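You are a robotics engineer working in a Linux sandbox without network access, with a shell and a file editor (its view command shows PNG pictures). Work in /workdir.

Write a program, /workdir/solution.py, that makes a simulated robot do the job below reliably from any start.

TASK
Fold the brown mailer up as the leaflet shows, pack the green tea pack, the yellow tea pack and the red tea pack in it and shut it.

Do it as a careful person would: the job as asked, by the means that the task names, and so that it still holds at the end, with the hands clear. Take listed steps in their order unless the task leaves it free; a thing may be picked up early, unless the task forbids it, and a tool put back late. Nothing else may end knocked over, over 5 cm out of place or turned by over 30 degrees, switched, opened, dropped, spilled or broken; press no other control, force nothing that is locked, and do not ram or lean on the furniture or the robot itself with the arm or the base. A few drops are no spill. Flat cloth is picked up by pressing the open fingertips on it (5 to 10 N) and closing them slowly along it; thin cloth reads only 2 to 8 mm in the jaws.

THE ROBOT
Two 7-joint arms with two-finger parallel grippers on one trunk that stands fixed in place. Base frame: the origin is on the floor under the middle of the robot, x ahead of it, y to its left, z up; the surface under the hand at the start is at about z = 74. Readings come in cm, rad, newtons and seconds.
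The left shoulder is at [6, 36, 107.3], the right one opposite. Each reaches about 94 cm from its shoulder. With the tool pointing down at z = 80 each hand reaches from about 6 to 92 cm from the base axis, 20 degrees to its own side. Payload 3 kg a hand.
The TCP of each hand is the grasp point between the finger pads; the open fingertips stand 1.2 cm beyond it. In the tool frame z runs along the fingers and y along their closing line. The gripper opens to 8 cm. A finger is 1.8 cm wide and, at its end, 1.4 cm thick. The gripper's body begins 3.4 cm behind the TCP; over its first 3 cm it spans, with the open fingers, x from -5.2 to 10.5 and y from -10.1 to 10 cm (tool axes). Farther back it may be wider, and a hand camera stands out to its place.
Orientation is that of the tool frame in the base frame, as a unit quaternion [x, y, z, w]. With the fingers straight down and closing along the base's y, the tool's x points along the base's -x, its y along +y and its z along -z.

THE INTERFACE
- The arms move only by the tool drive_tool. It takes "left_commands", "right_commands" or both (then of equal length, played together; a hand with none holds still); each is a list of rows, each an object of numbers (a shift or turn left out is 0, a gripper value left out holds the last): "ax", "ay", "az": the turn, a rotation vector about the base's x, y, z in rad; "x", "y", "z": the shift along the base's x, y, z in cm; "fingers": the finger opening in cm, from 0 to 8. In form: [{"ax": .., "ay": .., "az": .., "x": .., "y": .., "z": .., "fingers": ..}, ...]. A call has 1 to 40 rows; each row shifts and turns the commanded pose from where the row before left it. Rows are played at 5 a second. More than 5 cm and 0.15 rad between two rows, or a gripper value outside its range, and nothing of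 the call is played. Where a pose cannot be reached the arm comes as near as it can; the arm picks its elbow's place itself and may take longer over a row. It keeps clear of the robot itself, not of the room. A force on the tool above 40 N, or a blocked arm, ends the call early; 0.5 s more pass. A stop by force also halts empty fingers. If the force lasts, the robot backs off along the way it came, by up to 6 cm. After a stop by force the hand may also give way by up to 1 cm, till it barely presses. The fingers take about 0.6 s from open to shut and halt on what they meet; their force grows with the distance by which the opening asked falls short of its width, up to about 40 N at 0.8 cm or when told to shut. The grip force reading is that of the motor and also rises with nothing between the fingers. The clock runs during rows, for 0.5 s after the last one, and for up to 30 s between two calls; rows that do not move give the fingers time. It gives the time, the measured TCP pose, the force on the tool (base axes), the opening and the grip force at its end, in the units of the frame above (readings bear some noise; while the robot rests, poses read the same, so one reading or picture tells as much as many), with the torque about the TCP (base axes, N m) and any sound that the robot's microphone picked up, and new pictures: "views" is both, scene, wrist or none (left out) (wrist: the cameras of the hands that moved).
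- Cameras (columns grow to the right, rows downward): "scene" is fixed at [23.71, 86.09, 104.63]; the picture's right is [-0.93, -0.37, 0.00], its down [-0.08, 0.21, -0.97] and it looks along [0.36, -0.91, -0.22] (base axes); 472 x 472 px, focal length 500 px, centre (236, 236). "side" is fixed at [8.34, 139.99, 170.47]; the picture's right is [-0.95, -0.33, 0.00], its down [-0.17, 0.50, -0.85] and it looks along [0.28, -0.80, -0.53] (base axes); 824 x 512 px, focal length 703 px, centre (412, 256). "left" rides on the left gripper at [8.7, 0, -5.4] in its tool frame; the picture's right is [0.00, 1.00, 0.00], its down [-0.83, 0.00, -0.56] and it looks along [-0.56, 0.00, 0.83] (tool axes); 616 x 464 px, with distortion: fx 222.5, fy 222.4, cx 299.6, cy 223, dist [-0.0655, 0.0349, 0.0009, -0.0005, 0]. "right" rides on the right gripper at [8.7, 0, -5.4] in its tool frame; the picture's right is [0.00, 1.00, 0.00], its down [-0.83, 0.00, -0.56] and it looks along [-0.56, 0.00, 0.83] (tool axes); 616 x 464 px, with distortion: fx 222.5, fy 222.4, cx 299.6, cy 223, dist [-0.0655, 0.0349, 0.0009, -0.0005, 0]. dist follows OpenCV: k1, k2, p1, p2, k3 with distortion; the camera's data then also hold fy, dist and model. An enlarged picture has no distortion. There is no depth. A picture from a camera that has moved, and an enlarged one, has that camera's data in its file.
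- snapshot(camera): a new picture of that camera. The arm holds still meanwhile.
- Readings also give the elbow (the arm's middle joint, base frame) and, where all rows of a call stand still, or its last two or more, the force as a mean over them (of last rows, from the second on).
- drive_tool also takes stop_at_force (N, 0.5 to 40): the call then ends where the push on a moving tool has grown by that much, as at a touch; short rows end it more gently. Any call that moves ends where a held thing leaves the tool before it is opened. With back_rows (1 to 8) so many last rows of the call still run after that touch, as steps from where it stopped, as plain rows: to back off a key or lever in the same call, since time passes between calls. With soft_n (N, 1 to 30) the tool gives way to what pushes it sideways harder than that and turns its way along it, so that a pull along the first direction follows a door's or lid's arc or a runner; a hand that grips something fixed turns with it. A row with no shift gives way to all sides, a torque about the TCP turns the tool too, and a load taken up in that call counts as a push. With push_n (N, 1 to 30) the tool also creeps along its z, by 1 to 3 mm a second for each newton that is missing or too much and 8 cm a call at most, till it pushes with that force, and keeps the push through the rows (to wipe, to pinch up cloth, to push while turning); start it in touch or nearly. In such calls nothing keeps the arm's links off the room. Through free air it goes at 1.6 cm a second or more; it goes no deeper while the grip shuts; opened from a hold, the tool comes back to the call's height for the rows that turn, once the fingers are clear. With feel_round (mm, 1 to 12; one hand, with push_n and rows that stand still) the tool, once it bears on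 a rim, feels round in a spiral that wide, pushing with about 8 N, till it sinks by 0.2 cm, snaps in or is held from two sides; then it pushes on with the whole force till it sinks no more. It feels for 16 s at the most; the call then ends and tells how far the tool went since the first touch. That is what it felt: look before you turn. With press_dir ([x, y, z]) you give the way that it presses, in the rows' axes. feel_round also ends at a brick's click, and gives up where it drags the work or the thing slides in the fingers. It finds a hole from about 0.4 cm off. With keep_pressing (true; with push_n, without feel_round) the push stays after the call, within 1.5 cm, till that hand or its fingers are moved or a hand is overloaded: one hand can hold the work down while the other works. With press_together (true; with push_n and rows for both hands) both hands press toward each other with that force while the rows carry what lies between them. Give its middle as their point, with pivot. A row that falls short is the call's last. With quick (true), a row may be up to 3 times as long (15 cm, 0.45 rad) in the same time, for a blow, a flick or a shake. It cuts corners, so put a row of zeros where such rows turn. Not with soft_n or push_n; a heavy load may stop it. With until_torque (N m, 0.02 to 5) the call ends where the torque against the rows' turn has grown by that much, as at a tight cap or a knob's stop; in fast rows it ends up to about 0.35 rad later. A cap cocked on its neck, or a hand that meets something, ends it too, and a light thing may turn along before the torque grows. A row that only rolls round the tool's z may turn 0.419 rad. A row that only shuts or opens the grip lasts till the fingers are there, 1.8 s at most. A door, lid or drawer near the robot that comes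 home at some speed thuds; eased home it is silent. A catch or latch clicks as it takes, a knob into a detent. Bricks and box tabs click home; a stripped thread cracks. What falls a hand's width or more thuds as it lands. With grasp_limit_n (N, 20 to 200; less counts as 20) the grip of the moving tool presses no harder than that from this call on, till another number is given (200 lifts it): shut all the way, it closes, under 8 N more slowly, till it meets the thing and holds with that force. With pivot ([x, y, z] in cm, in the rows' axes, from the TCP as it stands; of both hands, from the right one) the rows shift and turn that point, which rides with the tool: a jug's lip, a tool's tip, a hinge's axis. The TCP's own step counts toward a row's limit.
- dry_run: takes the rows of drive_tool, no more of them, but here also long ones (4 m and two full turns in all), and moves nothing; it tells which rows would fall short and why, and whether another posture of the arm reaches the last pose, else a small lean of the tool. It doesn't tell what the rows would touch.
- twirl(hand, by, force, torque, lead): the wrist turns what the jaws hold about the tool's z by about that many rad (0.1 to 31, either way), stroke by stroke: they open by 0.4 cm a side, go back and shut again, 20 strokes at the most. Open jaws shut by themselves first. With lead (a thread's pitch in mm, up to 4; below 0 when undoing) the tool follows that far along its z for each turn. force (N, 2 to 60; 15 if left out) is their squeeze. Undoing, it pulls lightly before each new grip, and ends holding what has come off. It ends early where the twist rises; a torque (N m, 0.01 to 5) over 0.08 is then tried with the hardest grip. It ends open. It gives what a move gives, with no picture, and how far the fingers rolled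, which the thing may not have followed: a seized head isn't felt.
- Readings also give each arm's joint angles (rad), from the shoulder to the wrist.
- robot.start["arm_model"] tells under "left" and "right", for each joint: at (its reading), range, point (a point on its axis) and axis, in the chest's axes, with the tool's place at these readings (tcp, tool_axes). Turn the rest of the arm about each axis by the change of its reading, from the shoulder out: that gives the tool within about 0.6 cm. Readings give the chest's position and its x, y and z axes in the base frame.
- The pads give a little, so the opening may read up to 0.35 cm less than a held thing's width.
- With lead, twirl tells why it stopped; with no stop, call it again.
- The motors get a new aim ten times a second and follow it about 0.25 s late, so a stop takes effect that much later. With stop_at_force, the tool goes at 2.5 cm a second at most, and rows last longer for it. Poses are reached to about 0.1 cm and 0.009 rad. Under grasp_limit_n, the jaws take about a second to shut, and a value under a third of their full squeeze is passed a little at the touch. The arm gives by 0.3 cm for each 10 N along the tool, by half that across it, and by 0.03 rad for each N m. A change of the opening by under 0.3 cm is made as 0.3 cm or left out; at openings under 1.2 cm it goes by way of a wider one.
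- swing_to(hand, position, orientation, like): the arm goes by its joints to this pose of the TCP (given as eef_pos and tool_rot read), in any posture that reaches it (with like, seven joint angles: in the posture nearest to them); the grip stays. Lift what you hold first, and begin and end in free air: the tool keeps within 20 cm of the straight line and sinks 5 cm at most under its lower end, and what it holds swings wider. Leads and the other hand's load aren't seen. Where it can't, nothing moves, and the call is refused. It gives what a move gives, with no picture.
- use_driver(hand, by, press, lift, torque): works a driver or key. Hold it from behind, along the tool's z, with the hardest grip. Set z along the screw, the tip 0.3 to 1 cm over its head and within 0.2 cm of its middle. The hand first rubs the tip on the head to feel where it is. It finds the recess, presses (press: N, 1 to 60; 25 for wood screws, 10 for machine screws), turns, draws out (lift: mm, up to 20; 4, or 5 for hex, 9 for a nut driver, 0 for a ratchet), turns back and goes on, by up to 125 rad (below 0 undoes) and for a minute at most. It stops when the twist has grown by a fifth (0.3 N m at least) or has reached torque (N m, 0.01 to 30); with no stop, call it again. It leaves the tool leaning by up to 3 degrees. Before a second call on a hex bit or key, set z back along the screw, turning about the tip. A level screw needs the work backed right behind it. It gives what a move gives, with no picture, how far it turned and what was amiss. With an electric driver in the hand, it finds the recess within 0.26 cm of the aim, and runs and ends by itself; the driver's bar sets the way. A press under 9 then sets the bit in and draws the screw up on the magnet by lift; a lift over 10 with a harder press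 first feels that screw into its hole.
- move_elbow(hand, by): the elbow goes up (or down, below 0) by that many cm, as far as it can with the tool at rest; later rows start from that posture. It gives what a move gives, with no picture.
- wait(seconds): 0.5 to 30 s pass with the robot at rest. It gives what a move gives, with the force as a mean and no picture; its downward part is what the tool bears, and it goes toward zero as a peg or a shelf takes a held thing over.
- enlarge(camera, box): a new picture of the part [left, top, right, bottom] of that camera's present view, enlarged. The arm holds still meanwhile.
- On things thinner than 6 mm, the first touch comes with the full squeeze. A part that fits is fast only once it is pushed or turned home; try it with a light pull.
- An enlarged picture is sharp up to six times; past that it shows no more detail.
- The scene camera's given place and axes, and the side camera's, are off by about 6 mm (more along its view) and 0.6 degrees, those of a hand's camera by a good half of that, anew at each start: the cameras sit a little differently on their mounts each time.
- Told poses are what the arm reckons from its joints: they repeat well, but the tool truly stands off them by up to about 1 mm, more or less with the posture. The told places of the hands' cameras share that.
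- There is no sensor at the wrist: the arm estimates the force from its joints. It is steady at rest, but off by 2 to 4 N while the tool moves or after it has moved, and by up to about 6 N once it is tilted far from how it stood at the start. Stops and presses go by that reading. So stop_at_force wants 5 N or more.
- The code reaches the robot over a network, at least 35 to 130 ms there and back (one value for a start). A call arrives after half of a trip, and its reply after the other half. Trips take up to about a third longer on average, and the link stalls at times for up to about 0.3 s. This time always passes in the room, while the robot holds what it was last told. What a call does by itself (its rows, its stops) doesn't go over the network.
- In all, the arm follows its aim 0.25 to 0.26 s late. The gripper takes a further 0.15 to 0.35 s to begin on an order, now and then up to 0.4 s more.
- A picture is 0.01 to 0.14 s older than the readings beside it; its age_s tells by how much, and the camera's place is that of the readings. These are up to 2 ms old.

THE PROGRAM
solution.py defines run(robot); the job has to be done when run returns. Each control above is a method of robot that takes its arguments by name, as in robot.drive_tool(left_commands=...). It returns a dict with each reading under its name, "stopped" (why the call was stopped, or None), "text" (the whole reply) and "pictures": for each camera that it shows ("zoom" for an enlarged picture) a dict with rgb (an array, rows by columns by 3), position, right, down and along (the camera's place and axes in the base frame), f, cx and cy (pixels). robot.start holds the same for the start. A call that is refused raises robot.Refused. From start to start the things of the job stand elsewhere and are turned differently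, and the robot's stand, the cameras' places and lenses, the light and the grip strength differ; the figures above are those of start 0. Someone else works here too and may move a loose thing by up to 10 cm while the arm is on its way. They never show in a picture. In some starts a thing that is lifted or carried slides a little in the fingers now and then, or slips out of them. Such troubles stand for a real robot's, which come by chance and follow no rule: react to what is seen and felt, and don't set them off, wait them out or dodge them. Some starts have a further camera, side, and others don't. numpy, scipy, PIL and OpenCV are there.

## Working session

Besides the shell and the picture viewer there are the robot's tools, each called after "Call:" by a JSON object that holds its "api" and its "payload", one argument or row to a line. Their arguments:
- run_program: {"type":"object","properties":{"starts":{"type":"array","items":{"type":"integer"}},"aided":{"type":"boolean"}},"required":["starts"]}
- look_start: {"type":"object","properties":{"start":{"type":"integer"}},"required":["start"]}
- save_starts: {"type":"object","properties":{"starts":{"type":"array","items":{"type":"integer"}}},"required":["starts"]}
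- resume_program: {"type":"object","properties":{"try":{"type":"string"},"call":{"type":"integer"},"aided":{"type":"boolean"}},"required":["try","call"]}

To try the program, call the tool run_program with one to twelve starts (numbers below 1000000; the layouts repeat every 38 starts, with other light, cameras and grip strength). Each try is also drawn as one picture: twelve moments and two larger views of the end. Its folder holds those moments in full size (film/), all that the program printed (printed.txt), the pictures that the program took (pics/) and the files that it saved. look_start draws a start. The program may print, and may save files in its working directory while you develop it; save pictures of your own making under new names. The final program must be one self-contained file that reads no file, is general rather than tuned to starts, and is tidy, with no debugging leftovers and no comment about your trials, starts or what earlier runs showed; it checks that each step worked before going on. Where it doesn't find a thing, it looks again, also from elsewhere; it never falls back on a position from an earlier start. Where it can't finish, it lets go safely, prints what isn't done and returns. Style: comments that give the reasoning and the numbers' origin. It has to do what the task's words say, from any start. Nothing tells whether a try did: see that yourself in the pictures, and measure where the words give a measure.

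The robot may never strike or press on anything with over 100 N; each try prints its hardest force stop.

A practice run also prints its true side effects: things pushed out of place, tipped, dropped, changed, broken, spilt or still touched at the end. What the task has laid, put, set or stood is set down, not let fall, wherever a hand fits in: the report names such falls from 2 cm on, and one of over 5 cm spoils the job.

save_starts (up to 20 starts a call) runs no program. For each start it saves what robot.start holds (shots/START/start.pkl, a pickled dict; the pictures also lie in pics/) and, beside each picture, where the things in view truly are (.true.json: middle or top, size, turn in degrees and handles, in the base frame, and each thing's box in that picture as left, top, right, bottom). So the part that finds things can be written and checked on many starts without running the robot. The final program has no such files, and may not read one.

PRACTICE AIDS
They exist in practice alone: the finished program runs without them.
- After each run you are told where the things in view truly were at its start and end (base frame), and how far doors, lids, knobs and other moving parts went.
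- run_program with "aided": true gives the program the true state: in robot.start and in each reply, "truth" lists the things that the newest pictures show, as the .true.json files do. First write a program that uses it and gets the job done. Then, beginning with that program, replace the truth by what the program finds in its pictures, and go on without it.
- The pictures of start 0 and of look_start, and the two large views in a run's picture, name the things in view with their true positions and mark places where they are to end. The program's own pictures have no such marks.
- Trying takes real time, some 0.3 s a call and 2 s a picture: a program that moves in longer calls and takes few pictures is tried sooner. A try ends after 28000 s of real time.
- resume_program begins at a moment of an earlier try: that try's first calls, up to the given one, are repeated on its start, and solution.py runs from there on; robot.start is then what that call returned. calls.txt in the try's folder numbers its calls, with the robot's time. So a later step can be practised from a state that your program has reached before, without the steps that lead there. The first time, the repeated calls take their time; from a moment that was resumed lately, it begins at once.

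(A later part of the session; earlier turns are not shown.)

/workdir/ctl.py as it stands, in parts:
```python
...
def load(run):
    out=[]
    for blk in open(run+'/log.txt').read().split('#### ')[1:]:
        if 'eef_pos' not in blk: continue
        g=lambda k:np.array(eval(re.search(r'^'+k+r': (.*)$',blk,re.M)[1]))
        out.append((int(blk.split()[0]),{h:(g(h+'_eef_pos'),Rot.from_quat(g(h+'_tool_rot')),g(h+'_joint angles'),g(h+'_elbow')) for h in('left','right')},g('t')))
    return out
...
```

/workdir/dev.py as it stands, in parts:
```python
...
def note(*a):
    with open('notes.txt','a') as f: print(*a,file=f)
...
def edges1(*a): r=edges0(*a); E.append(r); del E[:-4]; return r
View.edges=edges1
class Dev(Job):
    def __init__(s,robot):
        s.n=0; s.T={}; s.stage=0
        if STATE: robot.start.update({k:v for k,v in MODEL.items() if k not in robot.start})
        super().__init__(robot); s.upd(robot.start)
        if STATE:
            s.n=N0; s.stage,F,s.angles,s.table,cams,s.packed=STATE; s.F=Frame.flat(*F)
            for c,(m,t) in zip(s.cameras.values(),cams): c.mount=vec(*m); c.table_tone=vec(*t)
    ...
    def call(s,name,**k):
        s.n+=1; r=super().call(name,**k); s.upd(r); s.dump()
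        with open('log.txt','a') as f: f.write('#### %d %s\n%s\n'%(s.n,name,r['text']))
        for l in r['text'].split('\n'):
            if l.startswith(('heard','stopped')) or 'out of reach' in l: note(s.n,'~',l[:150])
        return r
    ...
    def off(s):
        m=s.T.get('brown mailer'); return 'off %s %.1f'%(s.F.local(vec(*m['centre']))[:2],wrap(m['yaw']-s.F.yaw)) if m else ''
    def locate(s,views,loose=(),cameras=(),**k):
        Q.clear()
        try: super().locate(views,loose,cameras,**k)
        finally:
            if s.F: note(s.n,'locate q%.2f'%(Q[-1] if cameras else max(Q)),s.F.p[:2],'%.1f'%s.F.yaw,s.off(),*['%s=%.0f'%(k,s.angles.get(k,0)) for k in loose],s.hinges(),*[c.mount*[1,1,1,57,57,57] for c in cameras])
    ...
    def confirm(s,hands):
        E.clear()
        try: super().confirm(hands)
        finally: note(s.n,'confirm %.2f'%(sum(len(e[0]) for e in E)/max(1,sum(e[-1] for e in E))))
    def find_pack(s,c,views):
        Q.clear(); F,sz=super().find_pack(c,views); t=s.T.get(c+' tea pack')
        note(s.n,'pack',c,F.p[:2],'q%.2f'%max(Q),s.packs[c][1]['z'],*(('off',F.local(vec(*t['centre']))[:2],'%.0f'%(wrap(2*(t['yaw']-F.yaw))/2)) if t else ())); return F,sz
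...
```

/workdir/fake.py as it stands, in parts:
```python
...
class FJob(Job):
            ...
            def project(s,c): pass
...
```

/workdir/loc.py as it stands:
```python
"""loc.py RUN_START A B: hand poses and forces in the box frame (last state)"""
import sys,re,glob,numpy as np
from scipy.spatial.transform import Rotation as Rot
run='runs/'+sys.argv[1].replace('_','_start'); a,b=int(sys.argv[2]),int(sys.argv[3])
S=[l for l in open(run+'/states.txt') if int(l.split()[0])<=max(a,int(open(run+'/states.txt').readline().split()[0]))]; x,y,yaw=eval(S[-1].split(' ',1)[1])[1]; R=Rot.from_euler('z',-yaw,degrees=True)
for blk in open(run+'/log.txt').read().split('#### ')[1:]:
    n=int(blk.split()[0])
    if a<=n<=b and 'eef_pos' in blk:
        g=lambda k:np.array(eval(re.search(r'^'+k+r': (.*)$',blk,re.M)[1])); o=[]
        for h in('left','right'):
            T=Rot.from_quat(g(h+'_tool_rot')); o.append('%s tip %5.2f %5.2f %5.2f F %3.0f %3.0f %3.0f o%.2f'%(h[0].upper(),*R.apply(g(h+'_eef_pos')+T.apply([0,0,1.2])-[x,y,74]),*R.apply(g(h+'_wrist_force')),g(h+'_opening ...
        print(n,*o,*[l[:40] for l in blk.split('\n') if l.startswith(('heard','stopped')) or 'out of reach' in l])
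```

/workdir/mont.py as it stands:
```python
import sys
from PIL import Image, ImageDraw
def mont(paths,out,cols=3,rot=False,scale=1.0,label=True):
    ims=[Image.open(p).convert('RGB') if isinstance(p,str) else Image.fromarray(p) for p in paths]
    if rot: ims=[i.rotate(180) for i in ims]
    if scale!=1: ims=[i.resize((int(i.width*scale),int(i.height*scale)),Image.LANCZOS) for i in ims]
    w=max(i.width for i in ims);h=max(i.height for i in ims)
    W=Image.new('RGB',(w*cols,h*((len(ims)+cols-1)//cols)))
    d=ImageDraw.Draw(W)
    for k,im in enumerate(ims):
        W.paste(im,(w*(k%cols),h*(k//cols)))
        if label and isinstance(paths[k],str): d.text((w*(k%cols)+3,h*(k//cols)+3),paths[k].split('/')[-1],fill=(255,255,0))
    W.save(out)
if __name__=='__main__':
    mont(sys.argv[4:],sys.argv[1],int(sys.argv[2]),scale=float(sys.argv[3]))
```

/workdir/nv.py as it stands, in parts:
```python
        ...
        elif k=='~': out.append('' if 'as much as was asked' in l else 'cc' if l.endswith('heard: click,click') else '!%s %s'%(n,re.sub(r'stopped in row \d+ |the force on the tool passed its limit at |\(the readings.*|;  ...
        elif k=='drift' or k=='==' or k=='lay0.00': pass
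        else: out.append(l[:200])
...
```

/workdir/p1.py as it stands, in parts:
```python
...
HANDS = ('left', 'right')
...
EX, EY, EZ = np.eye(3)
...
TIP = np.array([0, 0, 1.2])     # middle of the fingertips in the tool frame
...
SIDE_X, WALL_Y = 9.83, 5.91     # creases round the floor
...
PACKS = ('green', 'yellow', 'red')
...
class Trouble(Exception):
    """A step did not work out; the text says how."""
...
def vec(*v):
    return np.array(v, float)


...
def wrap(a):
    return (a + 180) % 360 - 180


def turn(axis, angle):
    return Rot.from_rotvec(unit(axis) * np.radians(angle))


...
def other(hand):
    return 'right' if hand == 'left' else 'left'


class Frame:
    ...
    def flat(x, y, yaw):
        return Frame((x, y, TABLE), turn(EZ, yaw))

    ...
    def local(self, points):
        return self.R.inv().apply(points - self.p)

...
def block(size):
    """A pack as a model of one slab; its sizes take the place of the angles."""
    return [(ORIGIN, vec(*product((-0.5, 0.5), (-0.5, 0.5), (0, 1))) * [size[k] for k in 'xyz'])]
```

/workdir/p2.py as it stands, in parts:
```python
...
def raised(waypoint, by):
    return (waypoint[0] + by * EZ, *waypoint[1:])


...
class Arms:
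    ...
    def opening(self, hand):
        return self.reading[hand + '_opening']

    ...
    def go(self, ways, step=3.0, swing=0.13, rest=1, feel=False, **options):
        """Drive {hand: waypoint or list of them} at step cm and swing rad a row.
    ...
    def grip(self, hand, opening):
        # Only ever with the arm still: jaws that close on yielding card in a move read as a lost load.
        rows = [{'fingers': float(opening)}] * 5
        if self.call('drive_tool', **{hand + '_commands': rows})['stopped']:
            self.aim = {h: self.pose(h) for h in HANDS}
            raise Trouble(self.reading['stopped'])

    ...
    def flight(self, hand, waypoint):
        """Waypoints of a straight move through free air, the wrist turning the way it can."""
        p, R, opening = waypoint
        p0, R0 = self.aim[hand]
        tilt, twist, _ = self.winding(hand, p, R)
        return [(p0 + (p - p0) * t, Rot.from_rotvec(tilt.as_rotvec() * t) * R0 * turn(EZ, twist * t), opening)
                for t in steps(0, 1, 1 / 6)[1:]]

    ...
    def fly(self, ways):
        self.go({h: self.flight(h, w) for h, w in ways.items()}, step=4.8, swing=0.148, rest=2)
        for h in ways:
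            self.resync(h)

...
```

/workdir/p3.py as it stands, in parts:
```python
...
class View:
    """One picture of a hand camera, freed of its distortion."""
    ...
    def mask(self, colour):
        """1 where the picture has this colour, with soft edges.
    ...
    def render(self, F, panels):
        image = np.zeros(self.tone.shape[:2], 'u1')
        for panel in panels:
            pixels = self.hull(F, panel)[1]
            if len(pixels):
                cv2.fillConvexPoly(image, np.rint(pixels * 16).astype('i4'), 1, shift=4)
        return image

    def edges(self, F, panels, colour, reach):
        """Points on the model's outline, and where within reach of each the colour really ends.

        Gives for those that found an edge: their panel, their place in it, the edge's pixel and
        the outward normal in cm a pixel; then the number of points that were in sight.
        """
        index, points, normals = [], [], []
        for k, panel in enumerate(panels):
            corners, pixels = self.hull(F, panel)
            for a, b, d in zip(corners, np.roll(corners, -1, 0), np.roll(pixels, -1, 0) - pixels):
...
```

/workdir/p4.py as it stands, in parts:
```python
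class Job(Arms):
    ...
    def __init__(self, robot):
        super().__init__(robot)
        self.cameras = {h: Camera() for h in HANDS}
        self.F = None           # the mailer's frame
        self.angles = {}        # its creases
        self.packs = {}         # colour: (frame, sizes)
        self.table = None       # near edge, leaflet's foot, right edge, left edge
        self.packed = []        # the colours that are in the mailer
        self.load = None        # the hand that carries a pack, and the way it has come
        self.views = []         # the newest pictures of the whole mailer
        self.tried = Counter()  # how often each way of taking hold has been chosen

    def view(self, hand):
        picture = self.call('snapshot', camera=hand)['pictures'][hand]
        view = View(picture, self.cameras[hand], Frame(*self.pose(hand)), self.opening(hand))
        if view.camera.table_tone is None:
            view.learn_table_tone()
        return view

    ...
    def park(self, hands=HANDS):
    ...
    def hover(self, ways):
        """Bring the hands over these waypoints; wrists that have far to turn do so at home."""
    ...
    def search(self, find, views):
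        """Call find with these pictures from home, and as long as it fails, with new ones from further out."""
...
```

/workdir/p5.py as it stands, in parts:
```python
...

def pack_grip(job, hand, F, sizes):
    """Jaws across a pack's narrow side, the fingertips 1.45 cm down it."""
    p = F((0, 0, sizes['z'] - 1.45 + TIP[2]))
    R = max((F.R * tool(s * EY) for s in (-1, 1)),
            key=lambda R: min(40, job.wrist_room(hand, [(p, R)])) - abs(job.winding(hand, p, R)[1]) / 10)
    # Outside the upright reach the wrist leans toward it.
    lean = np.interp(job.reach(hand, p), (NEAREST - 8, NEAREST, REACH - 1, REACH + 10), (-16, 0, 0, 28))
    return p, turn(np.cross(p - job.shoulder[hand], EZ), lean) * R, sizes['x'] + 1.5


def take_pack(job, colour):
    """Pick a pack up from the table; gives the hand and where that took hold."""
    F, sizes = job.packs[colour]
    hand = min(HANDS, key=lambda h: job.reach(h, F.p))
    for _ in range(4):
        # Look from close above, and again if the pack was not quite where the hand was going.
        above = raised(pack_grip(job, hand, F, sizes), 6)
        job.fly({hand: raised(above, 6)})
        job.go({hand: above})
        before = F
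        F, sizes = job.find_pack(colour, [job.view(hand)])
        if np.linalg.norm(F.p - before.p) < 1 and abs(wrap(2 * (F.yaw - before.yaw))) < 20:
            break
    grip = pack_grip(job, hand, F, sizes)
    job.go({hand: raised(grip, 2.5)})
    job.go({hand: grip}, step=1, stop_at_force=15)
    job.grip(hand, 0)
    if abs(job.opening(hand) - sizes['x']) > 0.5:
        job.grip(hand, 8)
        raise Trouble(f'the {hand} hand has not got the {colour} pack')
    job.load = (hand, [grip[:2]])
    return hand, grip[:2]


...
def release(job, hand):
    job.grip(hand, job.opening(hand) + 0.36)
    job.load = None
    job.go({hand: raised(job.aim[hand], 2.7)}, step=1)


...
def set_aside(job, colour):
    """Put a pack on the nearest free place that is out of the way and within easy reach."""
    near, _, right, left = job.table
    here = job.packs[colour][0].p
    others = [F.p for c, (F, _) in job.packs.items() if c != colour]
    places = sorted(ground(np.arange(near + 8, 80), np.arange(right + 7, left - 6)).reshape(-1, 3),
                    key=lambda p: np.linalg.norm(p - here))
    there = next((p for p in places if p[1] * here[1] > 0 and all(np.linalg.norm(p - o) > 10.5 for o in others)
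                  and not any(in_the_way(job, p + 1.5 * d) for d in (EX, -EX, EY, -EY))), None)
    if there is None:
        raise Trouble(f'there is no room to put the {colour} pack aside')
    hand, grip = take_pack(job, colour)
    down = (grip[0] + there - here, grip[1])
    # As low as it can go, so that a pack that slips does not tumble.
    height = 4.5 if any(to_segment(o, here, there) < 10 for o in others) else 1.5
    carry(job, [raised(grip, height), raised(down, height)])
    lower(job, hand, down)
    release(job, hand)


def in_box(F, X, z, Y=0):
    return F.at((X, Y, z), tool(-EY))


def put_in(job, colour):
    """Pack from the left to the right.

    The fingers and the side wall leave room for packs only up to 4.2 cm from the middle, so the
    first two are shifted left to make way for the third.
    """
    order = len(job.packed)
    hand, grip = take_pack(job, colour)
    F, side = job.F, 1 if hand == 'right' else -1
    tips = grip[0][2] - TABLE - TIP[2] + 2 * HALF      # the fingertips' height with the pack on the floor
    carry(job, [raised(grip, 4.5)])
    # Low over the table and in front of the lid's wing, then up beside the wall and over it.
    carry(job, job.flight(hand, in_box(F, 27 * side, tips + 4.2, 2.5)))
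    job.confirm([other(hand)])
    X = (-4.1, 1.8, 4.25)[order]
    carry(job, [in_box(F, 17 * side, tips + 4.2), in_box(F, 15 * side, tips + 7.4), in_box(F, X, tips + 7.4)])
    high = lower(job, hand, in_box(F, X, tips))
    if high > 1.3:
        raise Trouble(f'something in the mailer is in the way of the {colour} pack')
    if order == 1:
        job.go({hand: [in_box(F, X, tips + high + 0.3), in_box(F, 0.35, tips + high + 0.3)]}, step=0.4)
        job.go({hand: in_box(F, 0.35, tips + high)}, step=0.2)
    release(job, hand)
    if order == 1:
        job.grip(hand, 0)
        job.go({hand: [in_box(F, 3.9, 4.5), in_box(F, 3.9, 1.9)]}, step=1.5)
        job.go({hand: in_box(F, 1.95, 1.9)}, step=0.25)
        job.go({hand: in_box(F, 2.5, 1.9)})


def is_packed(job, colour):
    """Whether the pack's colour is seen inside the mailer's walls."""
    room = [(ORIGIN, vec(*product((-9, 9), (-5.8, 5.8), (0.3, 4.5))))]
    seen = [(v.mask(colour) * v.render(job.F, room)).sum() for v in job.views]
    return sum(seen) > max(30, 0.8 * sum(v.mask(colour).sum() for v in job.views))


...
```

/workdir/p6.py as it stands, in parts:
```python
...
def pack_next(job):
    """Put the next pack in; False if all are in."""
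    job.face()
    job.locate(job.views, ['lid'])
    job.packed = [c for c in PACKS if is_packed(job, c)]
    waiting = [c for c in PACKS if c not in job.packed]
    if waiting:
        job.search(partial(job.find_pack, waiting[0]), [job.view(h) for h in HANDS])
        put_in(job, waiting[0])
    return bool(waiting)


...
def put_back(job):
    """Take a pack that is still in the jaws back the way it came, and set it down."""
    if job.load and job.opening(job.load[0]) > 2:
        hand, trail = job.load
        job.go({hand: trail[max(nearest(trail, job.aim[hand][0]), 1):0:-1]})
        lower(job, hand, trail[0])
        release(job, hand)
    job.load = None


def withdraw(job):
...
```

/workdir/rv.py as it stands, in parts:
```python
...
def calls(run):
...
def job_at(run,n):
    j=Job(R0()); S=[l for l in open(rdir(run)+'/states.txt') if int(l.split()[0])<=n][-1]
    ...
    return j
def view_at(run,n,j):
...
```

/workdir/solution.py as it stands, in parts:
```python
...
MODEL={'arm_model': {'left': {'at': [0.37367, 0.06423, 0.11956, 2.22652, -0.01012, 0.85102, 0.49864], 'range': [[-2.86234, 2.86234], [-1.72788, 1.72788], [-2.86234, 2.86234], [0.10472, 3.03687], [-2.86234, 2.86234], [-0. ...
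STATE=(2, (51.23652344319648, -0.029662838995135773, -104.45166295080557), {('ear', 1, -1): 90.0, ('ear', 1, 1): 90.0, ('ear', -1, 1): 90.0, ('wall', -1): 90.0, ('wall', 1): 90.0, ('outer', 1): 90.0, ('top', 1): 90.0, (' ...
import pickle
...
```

Call:
{"api": "resume_program", "payload": {
  "try": "125_start1010",
  "call": 269,
  "aided": true
}}

```text
start 1010: the program ran to its end; ended at 585 s after 25 calls; force stops 0; side effects: none; picture: runs/127_start1010/film.png
truly, at the start (base frame, cm): brown mailer middle [51.4, -3.3, 74.1], turned -96.0 degrees; green tea pack middle [74.6, 15.4, 75.5], turned 50.0 degrees; brown mailer inside top [51.8, -3.3, 74.3], turned -96.0 degrees; yellow tea pack middle [62.4, -28.5, 75.5], turned 13.0 degrees; red tea pack middle [72.8, -30.9, 75.5], turned -13.0 degrees; brown mailer left back ear middle [61.3, 7.9, 74.1], turned to 0.0 degrees (shut 90.0, open 0.0); brown mailer left lid wing middle [70.0, 5.7, 74.1], turned to 0.0 degrees (shut 90.0, open 0.0); brown mailer left wall top middle [53.1, 12.6, 74.1], turned to 0.0 degrees (shut 90.0, open 0.0); brown mailer left outer wall middle [52.7, 9.4, 74.1], turned to -0.0 degrees (shut 90.0, open 0.0); brown mailer left inner wall middle [53.4, 15.8, 74.1], turned to 0.0 degrees (shut 90.0, open 0.0); brown mailer back wall middle [60.2, -4.2, 74.1], turned to -0.0 degrees (shut 90.0, open 0.0); brown mailer right inner wall middle [49.4, -22.3, 74.1], turned to 0.0 degrees (shut 90.0, open 0.0); brown mailer lid middle [68.8, -5.1, 74.1], turned to -0.0 degrees (shut 90.0, open 0.0); brown mailer right wall top middle [49.8, -19.2, 74.1], turned to 0.0 degrees (shut 90.0, open 0.0); brown mailer left front ear middle [44.1, 9.7, 74.1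], turned to -0.0 degrees (shut 90.0, open 0.0); brown mailer right outer wall middle [50.1, -16.0, 74.1], turned to -0.0 degrees (shut 90.0, open 0.0)
truly, at the end (base frame, cm): brown mailer middle [51.2, -0.6, 74.1], turned -105.0 degrees; green tea pack middle [52.5, 3.3, 75.8], turned 75.0 degrees; brown mailer inside top [51.6, -0.7, 74.3], turned -105.0 degrees; yellow tea pack middle [63.0, -34.8, 75.5], turned 13.0 degrees; red tea pack middle [72.8, -30.9, 75.5], turned -13.0 degrees; brown mailer front wall middle [45.5, 1.0, 77.0], turned to 89.9 degrees (shut 90.0, open 0.0); brown mailer back wall middle [56.9, -2.1, 77.1], turned to 89.4 degrees (shut 90.0, open 0.0); brown mailer lid middle [57.0, -2.1, 85.7], turned to 0.1 degrees (shut 90.0, open 0.0); brown mailer left wall top middle [53.6, 8.7, 80.0], turned to 88.5 degrees (shut 90.0, open 0.0); brown mailer left inner wall middle [53.5, 8.3, 77.1], turned to 90.8 degrees (shut 90.0, open 0.0); brown mailer left outer wall middle [53.7, 9.0, 77.1], turned to 89.5 degrees (shut 90.0, open 0.0); brown mailer right wall top middle [48.7, -9.8, 80.0], turned to 88.7 degrees (shut 90.0, open 0.0); brown mailer right inner wall middle [48.8, -9.4, 77.1], turned to 90.6 degrees (shut 90.0, open 0.0); brown mailer left front ear middle [50.4, 9.5, 76.9], turned to 89.5 degrees (shut 90.0, open 0.0); brown mailer right outer wall middle [48.7, -10.1, 77.1], turned to 89.5 degrees (shut 90.0, open 0.0); brown mailer left lid wing middle [59.7, 8.4, 85.8], turned to 0.1 degrees (shut 90.0, open 0.0)
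truly, parts that move: brown mailer left back ear turns from 90 (shut) to 0 (open) degrees: 0 at the start, 0 to 0 on the way, 0 at the end; brown mailer left lid wing turns from 90 (shut) to 0 (open) degrees: 0 at the start, 0 to 0.1 on the way, 0.1 at the end; brown mailer left wall top turns from 90 (shut) to 0 (open) degrees: 0 at the start, 0 to 88.5 on the way, 88.5 at the end; brown mailer left outer wall turns from 90 (shut) to 0 (open) degrees: -0 at the start, -0 to 89.5 on the way, 89.5 at the end; brown mailer left inner wall turns from 90 (shut) to 0 (open) degrees: 0 at the start, 0 to 90.8 on the way, 90.8 at the end; brown mailer back wall turns from 90 (shut) to 0 (open) degrees: -0 at the start, -0 to 89.4 on the way, 89.4 at the end; brown mailer right inner wall turns from 90 (shut) to 0 (open) degrees: 0 at the start, 0 to 90.6 on the way, 90.6 at the end; brown mailer lid turns from 90 (shut) to 0 (open) degrees: -0 at the start, -0 to 0.1 on the way, 0.1 at the end
touch off [ 0.01 -0.14] -0.5 g [-4.01  0.27  1.8 ] 0/0 [ 1. -0.  1.] [-4.07  0.01  3.32]
dragged off [ 0.3  -0.06] -0.5 g [-2.96  0.24  2.6 ] 0/30 [ 0. -1.  6.] [0.1  0.04 3.47]
touch off [ 0.3  -0.06] -0.5 g [-4.1   0.25  1.8 ] 0/0 [ 1. -0.  1.] [-3.77  0.04  3.34]
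dragged off [0.17 0.01] -0.5 g [-3.98  0.18  1.8 ] 0/0 [4. 0. 6.] [-4.03  0.01  3.32]
touch off [0.17 0.01] -0.5 g [-3.98  0.18  1.8 ] 0/0 [1. 0. 3.] [-3.89 -0.04  3.32]
dragged off [0.56 0.11] -0.5 g [-3.16  0.19  2.5 ] 0/26 [ 1. -2.  6.] [0.11 0.05 3.5 ]
```

```bash
cd /workdir && cat > e.py <<'E'
def where(job,tag):
    for h in HANDS: job.call('snapshot',camera=h)
    m=job.T['brown mailer']; G=Frame.flat(*m['centre'][:2],m['yaw'])
    print(tag,job.off(),*['%s %s %.0f/%s'%(c[0],G.local(vec(*t['centre'])),wrap(2*(t['yaw']-m['yaw']))/2,t.get('tilt')) for c in PACKS for t in [job.T.get(c+' tea pack')] if t and abs(G.local(vec(*t['centre']))[0])<20])
X0=X0_
def run(robot):
    job=Dev(robot); hand='right'; F=job.F; tips=1.85
    def drop(X0,X):
        job.go({hand:[in_box(F,17,tips+4.2),in_box(F,15,tips+7.4),in_box(F,X0,tips+7.4),(*in_box(F,X,tips+7.4)[:2],5.5)]},feel=True); where(job,'drop %s'%X0)
    drop(X0[0],1.8)
E
python nv.py 125_1010 295 -a | grep -n confirm | head -2; cp e.py e_drop.py; sed 's/X0_/(12,)/' e_drop.py > e.py; ./mk res 125_start1010 304 e.py
```

```text
7:304 confirm 1.00
20:334 confirm 1.00
```

Call:
{"api": "resume_program", "payload": {
  "try": "125_start1010",
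  "call": 304,
  "aided": true
}}

```text
start 1010: the program ran to its end; ended at 617 s after 3 calls; force stops 0; side effects: tea jasmine was dropped, not set down; yellow tea pack was let fall 6 cm into its place; picture: runs/128_start1010/film.png
truly, at the start (base frame, cm): brown mailer middle [51.4, -3.3, 74.1], turned -96.0 degrees; green tea pack middle [74.6, 15.4, 75.5], turned 50.0 degrees; brown mailer inside top [51.8, -3.3, 74.3], turned -96.0 degrees; yellow tea pack middle [62.4, -28.5, 75.5], turned 13.0 degrees; red tea pack middle [72.8, -30.9, 75.5], turned -13.0 degrees; brown mailer left back ear middle [61.3, 7.9, 74.1], turned to 0.0 degrees (shut 90.0, open 0.0); brown mailer left lid wing middle [70.0, 5.7, 74.1], turned to 0.0 degrees (shut 90.0, open 0.0); brown mailer left wall top middle [53.1, 12.6, 74.1], turned to 0.0 degrees (shut 90.0, open 0.0); brown mailer left outer wall middle [52.7, 9.4, 74.1], turned to -0.0 degrees (shut 90.0, open 0.0); brown mailer left inner wall middle [53.4, 15.8, 74.1], turned to 0.0 degrees (shut 90.0, open 0.0); brown mailer back wall middle [60.2, -4.2, 74.1], turned to -0.0 degrees (shut 90.0, open 0.0); brown mailer right inner wall middle [49.4, -22.3, 74.1], turned to 0.0 degrees (shut 90.0, open 0.0); brown mailer lid middle [68.8, -5.1, 74.1], turned to -0.0 degrees (shut 90.0, open 0.0); brown mailer right wall top middle [49.8, -19.2, 74.1], turned to 0.0 degrees (shut 90.0, open 0.0); brown mailer left front ear middle [44.1, 9.7, 74.1], turned to -0.0 degrees (shut 90.0, open 0.0); brown mailer right outer wall middle [50.1, -16.0, 74.1], turned to -0.0 degrees (shut 90.0, open 0.0)
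truly, at the end (base frame, cm): brown mailer middle [51.1, 0.0, 74.1], turned -105.0 degrees; green tea pack middle [52.4, 3.8, 75.8], turned 75.0 degrees; brown mailer inside top [51.5, -0.1, 74.3], turned -105.0 degrees; yellow tea pack middle [46.2, -17.6, 75.5], turned 78.0 degrees; red tea pack middle [72.8, -30.9, 75.5], turned -13.0 degrees; brown mailer lid middle [56.9, -1.5, 85.7], turned to 0.1 degrees (shut 90.0, open 0.0); brown mailer right wall top middle [48.7, -9.2, 80.0], turned to 88.7 degrees (shut 90.0, open 0.0); brown mailer back wall middle [56.9, -1.5, 77.1], turned to 89.4 degrees (shut 90.0, open 0.0); brown mailer front wall middle [45.4, 1.5, 77.0], turned to 89.9 degrees (shut 90.0, open 0.0); brown mailer right inner wall middle [48.8, -8.8, 77.1], turned to 90.6 degrees (shut 90.0, open 0.0); brown mailer right lid wing middle [54.2, -12.0, 85.8], turned to 0.2 degrees (shut 90.0, open 0.0); brown mailer right outer wall middle [48.6, -9.5, 77.1], turned to 89.5 degrees (shut 90.0, open 0.0); brown mailer right front ear middle [45.5, -8.3, 76.9], turned to 89.5 degrees (shut 90.0, open 0.0); brown mailer tuck flap middle [57.0, -1.5, 94.0], turned to -0.0 degrees (shut 90.0, open 0.0); brown mailer left wall top middle [53.6, 9.2, 80.0], turned to 88.5 degrees (shut 90.0, open 0.0); brown mailer left inner wall middle [53.5, 8.8, 77.1], turned to 90.8 degrees (shut 90.0, open 0.0)
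truly, parts that move: brown mailer left back ear turns from 90 (shut) to 0 (open) degrees: 0 at the start, 0 to 0 on the way, 0 at the end; brown mailer left lid wing turns from 90 (shut) to 0 (open) degrees: 0 at the start, 0 to 0.1 on the way, 0.1 at the end; brown mailer left wall top turns from 90 (shut) to 0 (open) degrees: 0 at the start, 0 to 88.5 on the way, 88.5 at the end; brown mailer left outer wall turns from 90 (shut) to 0 (open) degrees: -0 at the start, -0 to 89.5 on the way, 89.5 at the end; brown mailer left inner wall turns from 90 (shut) to 0 (open) degrees: 0 at the start, 0 to 90.8 on the way, 90.8 at the end; brown mailer back wall turns from 90 (shut) to 0 (open) degrees: -0 at the start, -0 to 89.4 on the way, 89.4 at the end; brown mailer right inner wall turns from 90 (shut) to 0 (open) degrees: 0 at the start, 0 to 90.6 on the way, 90.6 at the end; brown mailer lid turns from 90 (shut) to 0 (open) degrees: -0 at the start, -0 to 0.1 on the way, 0.1 at the end
drop 12 off [-0.03 -0.13] -0.5 g [-4.01  0.27  1.8 ] 0/0 y [18.27 -0.18  1.5 ] 3/180
```

```bash
cd /workdir && sed 's/X0_/(9,)/' e_drop.py > e.py; ./mk res 125_start1010 304 e.py
```

```text
(no output)
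```

Call:
{"api": "resume_program", "payload": {
  "try": "125_start1010",
  "call": 304,
  "aided": true
}}

```text
start 1010: the program ran to its end; ended at 617 s after 3 calls; force stops 0; side effects: tea jasmine was dropped, not set down; yellow tea pack was let fall 7 cm into its place; picture: runs/129_start1010/film.png
truly, at the start (base frame, cm): brown mailer middle [51.4, -3.3, 74.1], turned -96.0 degrees; green tea pack middle [74.6, 15.4, 75.5], turned 50.0 degrees; brown mailer inside top [51.8, -3.3, 74.3], turned -96.0 degrees; yellow tea pack middle [62.4, -28.5, 75.5], turned 13.0 degrees; red tea pack middle [72.8, -30.9, 75.5], turned -13.0 degrees; brown mailer left back ear middle [61.3, 7.9, 74.1], turned to 0.0 degrees (shut 90.0, open 0.0); brown mailer left lid wing middle [70.0, 5.7, 74.1], turned to 0.0 degrees (shut 90.0, open 0.0); brown mailer left wall top middle [53.1, 12.6, 74.1], turned to 0.0 degrees (shut 90.0, open 0.0); brown mailer left outer wall middle [52.7, 9.4, 74.1], turned to -0.0 degrees (shut 90.0, open 0.0); brown mailer left inner wall middle [53.4, 15.8, 74.1], turned to 0.0 degrees (shut 90.0, open 0.0); brown mailer back wall middle [60.2, -4.2, 74.1], turned to -0.0 degrees (shut 90.0, open 0.0); brown mailer right inner wall middle [49.4, -22.3, 74.1], turned to 0.0 degrees (shut 90.0, open 0.0); brown mailer lid middle [68.8, -5.1, 74.1], turned to -0.0 degrees (shut 90.0, open 0.0); brown mailer right wall top middle [49.8, -19.2, 74.1], turned to 0.0 degrees (shut 90.0, open 0.0); brown mailer left front ear middle [44.1, 9.7, 74.1], turned to -0.0 degrees (shut 90.0, open 0.0); brown mailer right outer wall middle [50.1, -16.0, 74.1], turned to -0.0 degrees (shut 90.0, open 0.0)
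truly, at the end (base frame, cm): brown mailer middle [51.1, 0.0, 74.1], turned -105.0 degrees; green tea pack middle [52.4, 3.8, 75.8], turned 75.0 degrees; brown mailer inside top [51.5, -0.1, 74.3], turned -105.0 degrees; yellow tea pack middle [50.1, -5.3, 76.3], turned -22.0 degrees; red tea pack middle [72.8, -30.9, 75.5], turned -13.0 degrees; brown mailer lid middle [57.0, -1.5, 85.7], turned to 0.0 degrees (shut 90.0, open 0.0); brown mailer right wall top middle [48.7, -9.2, 80.0], turned to 88.7 degrees (shut 90.0, open 0.0); brown mailer back wall middle [56.9, -1.5, 77.1], turned to 89.4 degrees (shut 90.0, open 0.0); brown mailer front wall middle [45.4, 1.5, 77.0], turned to 89.9 degrees (shut 90.0, open 0.0); brown mailer right inner wall middle [48.8, -8.8, 77.1], turned to 90.6 degrees (shut 90.0, open 0.0); brown mailer right lid wing middle [54.2, -12.0, 85.8], turned to 0.2 degrees (shut 90.0, open 0.0); brown mailer right outer wall middle [48.6, -9.5, 77.1], turned to 89.5 degrees (shut 90.0, open 0.0); brown mailer right front ear middle [45.5, -8.3, 76.9], turned to 89.5 degrees (shut 90.0, open 0.0); brown mailer tuck flap middle [57.0, -1.5, 94.0], turned to -0.0 degrees (shut 90.0, open 0.0); brown mailer left wall top middle [53.6, 9.2, 80.0], turned to 88.5 degrees (shut 90.0, open 0.0); brown mailer left inner wall middle [53.5, 8.9, 77.1], turned to 90.8 degrees (shut 90.0, open 0.0)
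truly, parts that move: brown mailer left back ear turns from 90 (shut) to 0 (open) degrees: 0 at the start, 0 to 0 on the way, 0 at the end; brown mailer left lid wing turns from 90 (shut) to 0 (open) degrees: 0 at the start, 0 to 0.1 on the way, 0.1 at the end; brown mailer left wall top turns from 90 (shut) to 0 (open) degrees: 0 at the start, 0 to 88.5 on the way, 88.5 at the end; brown mailer left outer wall turns from 90 (shut) to 0 (open) degrees: -0 at the start, -0 to 89.5 on the way, 89.5 at the end; brown mailer left inner wall turns from 90 (shut) to 0 (open) degrees: 0 at the start, 0 to 90.8 on the way, 90.8 at the end; brown mailer back wall turns from 90 (shut) to 0 (open) degrees: -0 at the start, -0 to 89.4 on the way, 89.4 at the end; brown mailer right inner wall turns from 90 (shut) to 0 (open) degrees: 0 at the start, 0 to 90.6 on the way, 90.6 at the end; brown mailer lid turns from 90 (shut) to 0 (open) degrees: -0 at the start, -0 to 0.1 on the way, 0 at the end
drop 9 off [-0.03 -0.13] -0.5 g [-4.01  0.27  1.8 ] 0/0 y [5.38 0.41 2.3 ] 83/90
```

```bash
cd /workdir && python - <<'E'
s=open('p5.py').read()
def rep(a,b):
    global s
    assert s.count(a)==1,a
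    s=s.replace(a,b)
rep('''def pack_grip(job, hand, F, sizes):
''','''def off_middle(job, p):
    """How far to the mailer's right or left a point is."""
    return job.F.local(p)[0]


def pack_grip(job, hand, F, sizes):
''')
rep('''    return p, turn(np.cross(p - job.shoulder[hand], EZ), lean) * R, sizes['x'] + 1.5
''','''    play = 0.9 if abs(off_middle(job, p)) < SIDE_X else 1.5     # less between the mailer's walls
    return p, turn(np.cross(p - job.shoulder[hand], EZ), lean) * R, sizes['x'] + play
''')
rep('''        job.fly({hand: raised(above, 6)})
        job.go({hand: above})
''','''        job.hover({hand: raised(above, 6)})
        job.go({hand: [raised(above, 6), above]})
''')
rep('''    job.go({hand: raised(grip, 2.5)})
    job.go({hand: grip}, step=1, stop_at_force=15)
    job.grip(hand, 0)
    if abs(job.opening(hand) - sizes['x']) > 0.5:
        job.grip(hand, 8)
        raise Trouble(f'the {hand} hand has not got the {colour} pack')
''','''    X = off_middle(job, F.p)
    if SIDE_X < abs(X) < 15:    # right by a side wall: from outside, the finger's back pushes the mailer away
        beside = (grip[0] + job.F.R.apply(EX) * (15 * np.sign(X) - X), *grip[1:])
        job.go({hand: [raised(beside, 6), raised(beside, 2.5), raised(grip, 2.5)]}, step=0.6)
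    job.go({hand: raised(grip, 2.5)})
    job.go({hand: grip}, step=1, stop_at_force=15)
    job.grip(hand, 0)
    if abs(job.opening(hand) - sizes['x']) > 0.5 or job.view(hand).overlap(F, block(sizes), colour) < 0.3:
        job.grip(hand, job.opening(hand) + 1)
        raise Trouble(f'the {hand} hand has not got the {colour} pack by its middle')
''')
rep('''    hand, grip = take_pack(job, colour)
    down = (grip[0] + there - here, grip[1])
''','''    hand, grip = take_pack(job, colour)
    here = job.packs[colour][0].p       # it may have been moved meanwhile
    down = (grip[0] + there - here, grip[1])
''')
rep('''    carry(job, [raised(grip, 4.5)])
    # Low over the table and in front of the lid's wing, then up beside the wall and over it.
    carry(job, job.flight(hand, in_box(F, 27 * side, tips + 4.2, 2.5)))
    job.confirm([other(hand)])
    X = (-4.1, 1.8, 4.25)[order]
    carry(job, [in_box(F, 17 * side, tips + 4.2), in_box(F, 15 * side, tips + 7.4), in_box(F, X, tips + 7.4)])
''','''    if abs(off_middle(job, grip[0])) < 17:      # it has slipped before; taking it may have shifted the mailer
        carry(job, [raised(grip, 7.7)])
        job.locate([job.view(hand)])
        way = []
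    else:
        # Low over the table and in front of the lid's wing, then up beside the wall and over it.
        carry(job, [raised(grip, 4.5)])
        carry(job, job.flight(hand, in_box(job.F, 27 * side, tips + 4.2, 2.5)))
        job.confirm([other(hand)])
        way = [in_box(job.F, 17 * side, tips + 4.2), in_box(job.F, 15 * side, tips + 7.4)]
    F, X = job.F, (-4.1, 1.8, 4.25)[order]
    carry(job, way + [in_box(F, X, tips + 7.4)])
''')
rep("    F, side = job.F, 1 if hand == 'right' else -1\n","    side = 1 if hand == 'right' else -1\n")
rep('''    release(job, hand)
    if order == 1:
''','''    release(job, hand)
    job.packed.append(colour)
    if order == 1:
''')
rep("def is_packed(job, colour):","def is_inside(job, colour):")
open('p5.py','w').write(s)

s=open('p3.py').read()
rep('''    def edges(self, F, panels, colour, reach):
''','''    def overlap(self, F, panels, colour):
        """What the model and the colour have in common, as a share of all that either covers."""
        both = self.render(F, panels) * self.free, self.mask(colour)
        return np.minimum(*both).sum() / max(1, np.maximum(*both).sum())

    def edges(self, F, panels, colour, reach):
''')
open('p3.py','w').write(s)

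s=open('p6.py').read()
rep('''    job.packed = [c for c in PACKS if is_packed(job, c)]
    waiting = [c for c in PACKS if c not in job.packed]
    if waiting:
        job.search(partial(job.find_pack, waiting[0]), [job.view(h) for h in HANDS])
        put_in(job, waiting[0])
    return bool(waiting)
''','''    inside = [c for c in PACKS if is_inside(job, c)]
    # A pack that has fallen in is taken up and laid down properly, if the fingers can get at it.
    job.packed = [c for c in inside if c in job.packed or job.tried[c] > 1]
    colour = next((c for c in PACKS if c not in job.packed), None)
    if colour is None:
        return False
    if colour in inside:
        job.tried[colour] += 1
        job.hover({'right': in_box(job.F, 0, 9)})
        job.find_pack(colour, [job.view('right')])
        job.park()
    else:
        job.search(partial(job.find_pack, colour), [job.view(h) for h in HANDS])
    put_in(job, colour)
    return True
''')
open('p6.py','w').write(s)
s=open('p4.py').read()
rep("# the colours that are in the mailer","# the colours that have been laid in the mailer")
open('p4.py','w').write(s)

s=open('dev.py').read()
rep("View.edges=edges1\n","""View.edges=edges1
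ov0=View.overlap
def ov1(v,F,panels,c):
    r=ov0(v,F,panels,c); note(JOB[0].n,'iou %.2f'%r,*['%.2f'%ov0(v,Frame(F((0,d,0)),F.R),panels,c) for d in (-2,-1,1,2)]); return r
View.overlap=ov1; JOB=[]
""")
rep("s.n=0; s.T={}; s.stage=0","s.n=0; s.T={}; s.stage=0; JOB.append(s)")
open('dev.py','w').write(s)
E
cat > e_drop.py <<'E'
# lets each pack go once at a chosen X on its way in, to practise the reaction
DROPS=X0_
carry0=carry
def carry(job,way,step=3.0):
    c=PACKS[len(job.packed)]
    if c in DROPS and len(way)==3 and job.stage==2:
        X0=DROPS.pop(c); hand=job.load[0]; X,_,z=job.F.local(way[-1][0])-TIP
        job.go({hand:way[:2]+[in_box(job.F,X0,z),(*way[-1][:2],5.5)]},feel=True); job.grip(hand,0); job.call('snapshot',camera=hand)
        t=job.T[c+' tea pack']; note(job.n,'DROP',c,job.F.local(vec(*t['centre'])),t['yaw'],t.get('tilt'))
        raise Trouble('dropped')
    carry0(job,way,step)
UPTO=3
E
sed "s/X0_/{'green':-7,'yellow':9,'red':9.5}/" e_drop.py > e.py; grep -n "== stage 2" runs/125_start1010/notes.txt; ./mk res 125_start1010 247 e.py; tail -1 <(awk '$1<=247' runs/125_start1010/states.txt) | cut -c1-30
```

```text
86:246 == stage 2 (40, 85, -65, 59)
247 (2, (51.163673818184115, 0
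```

```bash
cd /workdir && ./mk res 125_start1010 246 e.py; python - <<'E'
s=open('/workdir/solution.py').read()
i=s.index('STATE=(');print(s[i:i+12])
open('/workdir/solution.py','w').write(s.replace('STATE=(1,','STATE=(2,'))
E
```

```text
STATE=(2, (5
```

Call:
{"api": "resume_program", "payload": {
  "try": "125_start1010",
  "call": 246,
  "aided": true
}}

```text
start 1010: the program ran to its end; ended at 798 s after 161 calls; force stops 2, the hardest at 49 N; side effects: tea green was dropped, not set down; tea jasmine was dropped, not set down; green tea pack was let fall 7 cm into its place; yellow tea pack was let fall 7 cm into its place; red tea pack was let fall 3 cm into its place; picture: runs/130_start1010/film.png
truly, at the start (base frame, cm): brown mailer middle [51.4, -3.3, 74.1], turned -96.0 degrees; green tea pack middle [74.6, 15.4, 75.5], turned 50.0 degrees; brown mailer inside top [51.8, -3.3, 74.3], turned -96.0 degrees; yellow tea pack middle [62.4, -28.5, 75.5], turned 13.0 degrees; red tea pack middle [72.8, -30.9, 75.5], turned -13.0 degrees; brown mailer left back ear middle [61.3, 7.9, 74.1], turned to 0.0 degrees (shut 90.0, open 0.0); brown mailer left lid wing middle [70.0, 5.7, 74.1], turned to 0.0 degrees (shut 90.0, open 0.0); brown mailer left wall top middle [53.1, 12.6, 74.1], turned to 0.0 degrees (shut 90.0, open 0.0); brown mailer left outer wall middle [52.7, 9.4, 74.1], turned to -0.0 degrees (shut 90.0, open 0.0); brown mailer left inner wall middle [53.4, 15.8, 74.1], turned to 0.0 degrees (shut 90.0, open 0.0); brown mailer back wall middle [60.2, -4.2, 74.1], turned to -0.0 degrees (shut 90.0, open 0.0); brown mailer right inner wall middle [49.4, -22.3, 74.1], turned to 0.0 degrees (shut 90.0, open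 0.0); brown mailer lid middle [68.8, -5.1, 74.1], turned to -0.0 degrees (shut 90.0, open 0.0); brown mailer right wall top middle [49.8, -19.2, 74.1], turned to 0.0 degrees (shut 90.0, open 0.0); brown mailer left front ear middle [44.1, 9.7, 74.1], turned to -0.0 degrees (shut 90.0, open 0.0); brown mailer right outer wall middle [50.1, -16.0, 74.1], turned to -0.0 degrees (shut 90.0, open 0.0)
truly, at the end (base frame, cm): brown mailer middle [51.1, 0.0, 74.1], turned -105.0 degrees; green tea pack middle [51.7, 4.1, 75.8], turned 76.0 degrees; brown mailer inside top [51.5, -0.1, 74.3], turned -105.0 degrees; yellow tea pack middle [50.0, -5.2, 76.3], turned -105.0 degrees; red tea pack middle [49.5, -6.8, 79.8], turned -105.0 degrees; brown mailer right lid wing middle [54.3, -12.0, 85.8], turned to 0.2 degrees (shut 90.0, open 0.0); brown mailer left lid wing middle [59.9, 8.9, 85.8], turned to 0.1 degrees (shut 90.0, open 0.0); brown mailer tuck flap middle [57.4, -1.6, 94.0], turned to -0.0 degrees (shut 90.0, open 0.0); brown mailer right wall top middle [48.7, -9.2, 80.0], turned to 88.7 degrees (shut 90.0, open 0.0); brown mailer left wall top middle [53.6, 9.2, 80.0], turned to 88.5 degrees (shut 90.0, open 0.0); brown mailer left front ear middle [50.4, 10.1, 76.9], turned to 89.5 degrees (shut 90.0, open 0.0); brown mailer right back ear middle [51.9, -10.0, 76.9], turned to 89.5 degrees (shut 90.0, open 0.0); brown mailer right outer wall middle [48.6, -9.5, 77.1], turned to 89.5 degrees (shut 90.0, open 0.0); brown mailer left outer wall middle [53.6, 9.6, 77.1], turned to 89.5 degrees (shut 90.0, open 0.0); brown mailer right inner wall middle [48.8, -8.8, 77.1], turned to 90.6 degrees (shut 90.0, open 0.0); brown mailer lid middle [57.1, -1.5, 85.7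], turned to -1.5 degrees (shut 90.0, open 0.0)
truly, parts that move: brown mailer left back ear turns from 90 (shut) to 0 (open) degrees: 0 at the start, 0 to 159 on the way, 89.5 at the end; brown mailer left lid wing turns from 90 (shut) to 0 (open) degrees: 0 at the start, 0 to 0.1 on the way, 0.1 at the end; brown mailer left wall top turns from 90 (shut) to 0 (open) degrees: 0 at the start, -0.1 to 99.2 on the way, 88.5 at the end; brown mailer left outer wall turns from 90 (shut) to 0 (open) degrees: -0 at the start, -0.1 to 90.5 on the way, 89.5 at the end; brown mailer left inner wall turns from 90 (shut) to 0 (open) degrees: 0 at the start, 0 to 108.2 on the way, 90.8 at the end; brown mailer back wall turns from 90 (shut) to 0 (open) degrees: -0 at the start, -0 to 89.4 on the way, 89.4 at the end; brown mailer right inner wall turns from 90 (shut) to 0 (open) degrees: 0 at the start, 0 to 109.2 on the way, 90.6 at the end; brown mailer lid turns from 90 (shut) to 0 (open) degrees: -0 at the start, -1.7 to 0.1 on the way, -1.5 at the end
Trying again, as dropped.
Trying again, as dropped.
Trying again, as stopped in row 5 (right hand): the force on the tool passed its limit at 49 N (the readings are from after the stop); the commanded pose is now the measured one.
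Trying again, as stopped in row 5 (right hand): the force on the tool passed its limit at 43 N (the readings are from after the stop); the commanded pose is now the measured one.
Trying again, as dropped.
Trying again, as the red pack is not to be seen clearly.
STOP 407 packing the tea the red pack is not to be seen clearly
```

```bash
cd /workdir && sed -i "s/elif k=='drift' or/elif k=='iou': out.append(l[len(n)+1:])\n        elif k=='drift' or/" nv.py && python nv.py 130
```

```text
## 130_start1010 255:ing iou 0.82 0.52 0.66 0.66 0.52 268 DROP green [-3.34 0.05 1.8] 76.0 0 268:LET_GO 282:ing iou 0.39 0.55 0.49 0.28 0.19 305:iny iou 0.79 0.51 0.65 0.65 0.52 319 DROP yellow [5.34 0.13 2.3] -24.0 90 319:LET_GO 333:iny !340 (right): 49 N  340:LET_GO 353:iny !360 (right): 43 N  360:LET_GO 370:inr iou 0.82 0.52 0.66 0.66 0.53 384 DROP red [7.01 0. 5.8] -105.0 13 384:LET_GO 396:LET_GO 405:LET_GO
```

```bash
cd /workdir && python nv.py 130_1010 326 -a | head -12 | cut -c1-130; python loc.py 130_1010 335 341 | cut -d' ' -f1,12-; python - <<'E'
from rv import *
C=calls('130_1010'); ks=[k for k in C if C[k][1] and 328<k<341]; print(ks); ks=ks[-2:]+[k for k in C if C[k][1] and 282<k<292]
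ims=[]
for k in ks[:4]:
    j=job_at('130_1010',k); v=view_at('130_1010',k,j); c=v.project(j.F((3,0,3))); x0,y0=int(np.clip(c[0]-110,0,396)),int(np.clip(c[1]-110,0,244))
    im=cv2.resize(v.rgb[y0:y0+220,x0:x0+220],None,fx=1.4,fy=1.4); ims.append(np.clip(im*1.6,0,255).astype('u1'))
Image.fromarray(np.hstack(ims)).save('m1.png')
E
```

```text
## 130_start1010
328 locate q0.86 [51.24 -0.02] -104.5 off [0.02 -0.14] -0.5 lid=-0 LFE=90 LOW=90 LWT=88 RBE=90 RFE=90 RIW=91 ROW=90 RWT=89
331 pack yellow [50.01 -5.72] q0.74 3.0 off [0.5 0.16] 83
333 >> put_in yellow
337 pack yellow [51.53 -5.81] q0.87 3.0 off [0.2 1.64] 81
340 ~ stopped in row 5 (right hand): the force on the tool passed its limit at 49 N (the readings are from after the stop); the co
340 >> let_go
348 locate q0.87 [51.25 -0.] -104.7 off [0.04 -0.14] -0.3 lid=-1 LFE=90 LOW=90 LWT=88 RBE=90 RFE=90 RIW=91 ROW=90 RWT=89
351 pack yellow [49.85 -5.66] q0.75 3.0 off [0.49 -0.01] 84
353 >> put_in yellow
357 pack yellow [51.59 -5.7] q0.86 3.0 off [0.11 1.66] 81
360 ~ stopped in row 5 (right hand): the force on the tool passed its limit at 43 N (the readings are from after the stop); the co
335  2  -3 o7.98 R tip  5.89  0.25 25.32 F   0  -1  -0 o4.90
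336  2  -3 o7.98 R tip  5.86  0.22  7.51 F  -1   0   0 o4.90
338  2  -3 o7.98 R tip  5.91  0.24 25.39 F  -2  -1   0 o4.90
339  1  -3 o7.98 R tip  5.59  1.72 25.32 F   1   1   1 o4.90
340  1  -3 o7.98 R tip  5.34  2.64 16.70 F   3  -0   3 o4.90 stopped in row 5 (right hand): the force
341  0  -3 o7.98 R tip  5.58  2.27 22.72 F   0   0   1 o4.90
[331, 337]
```

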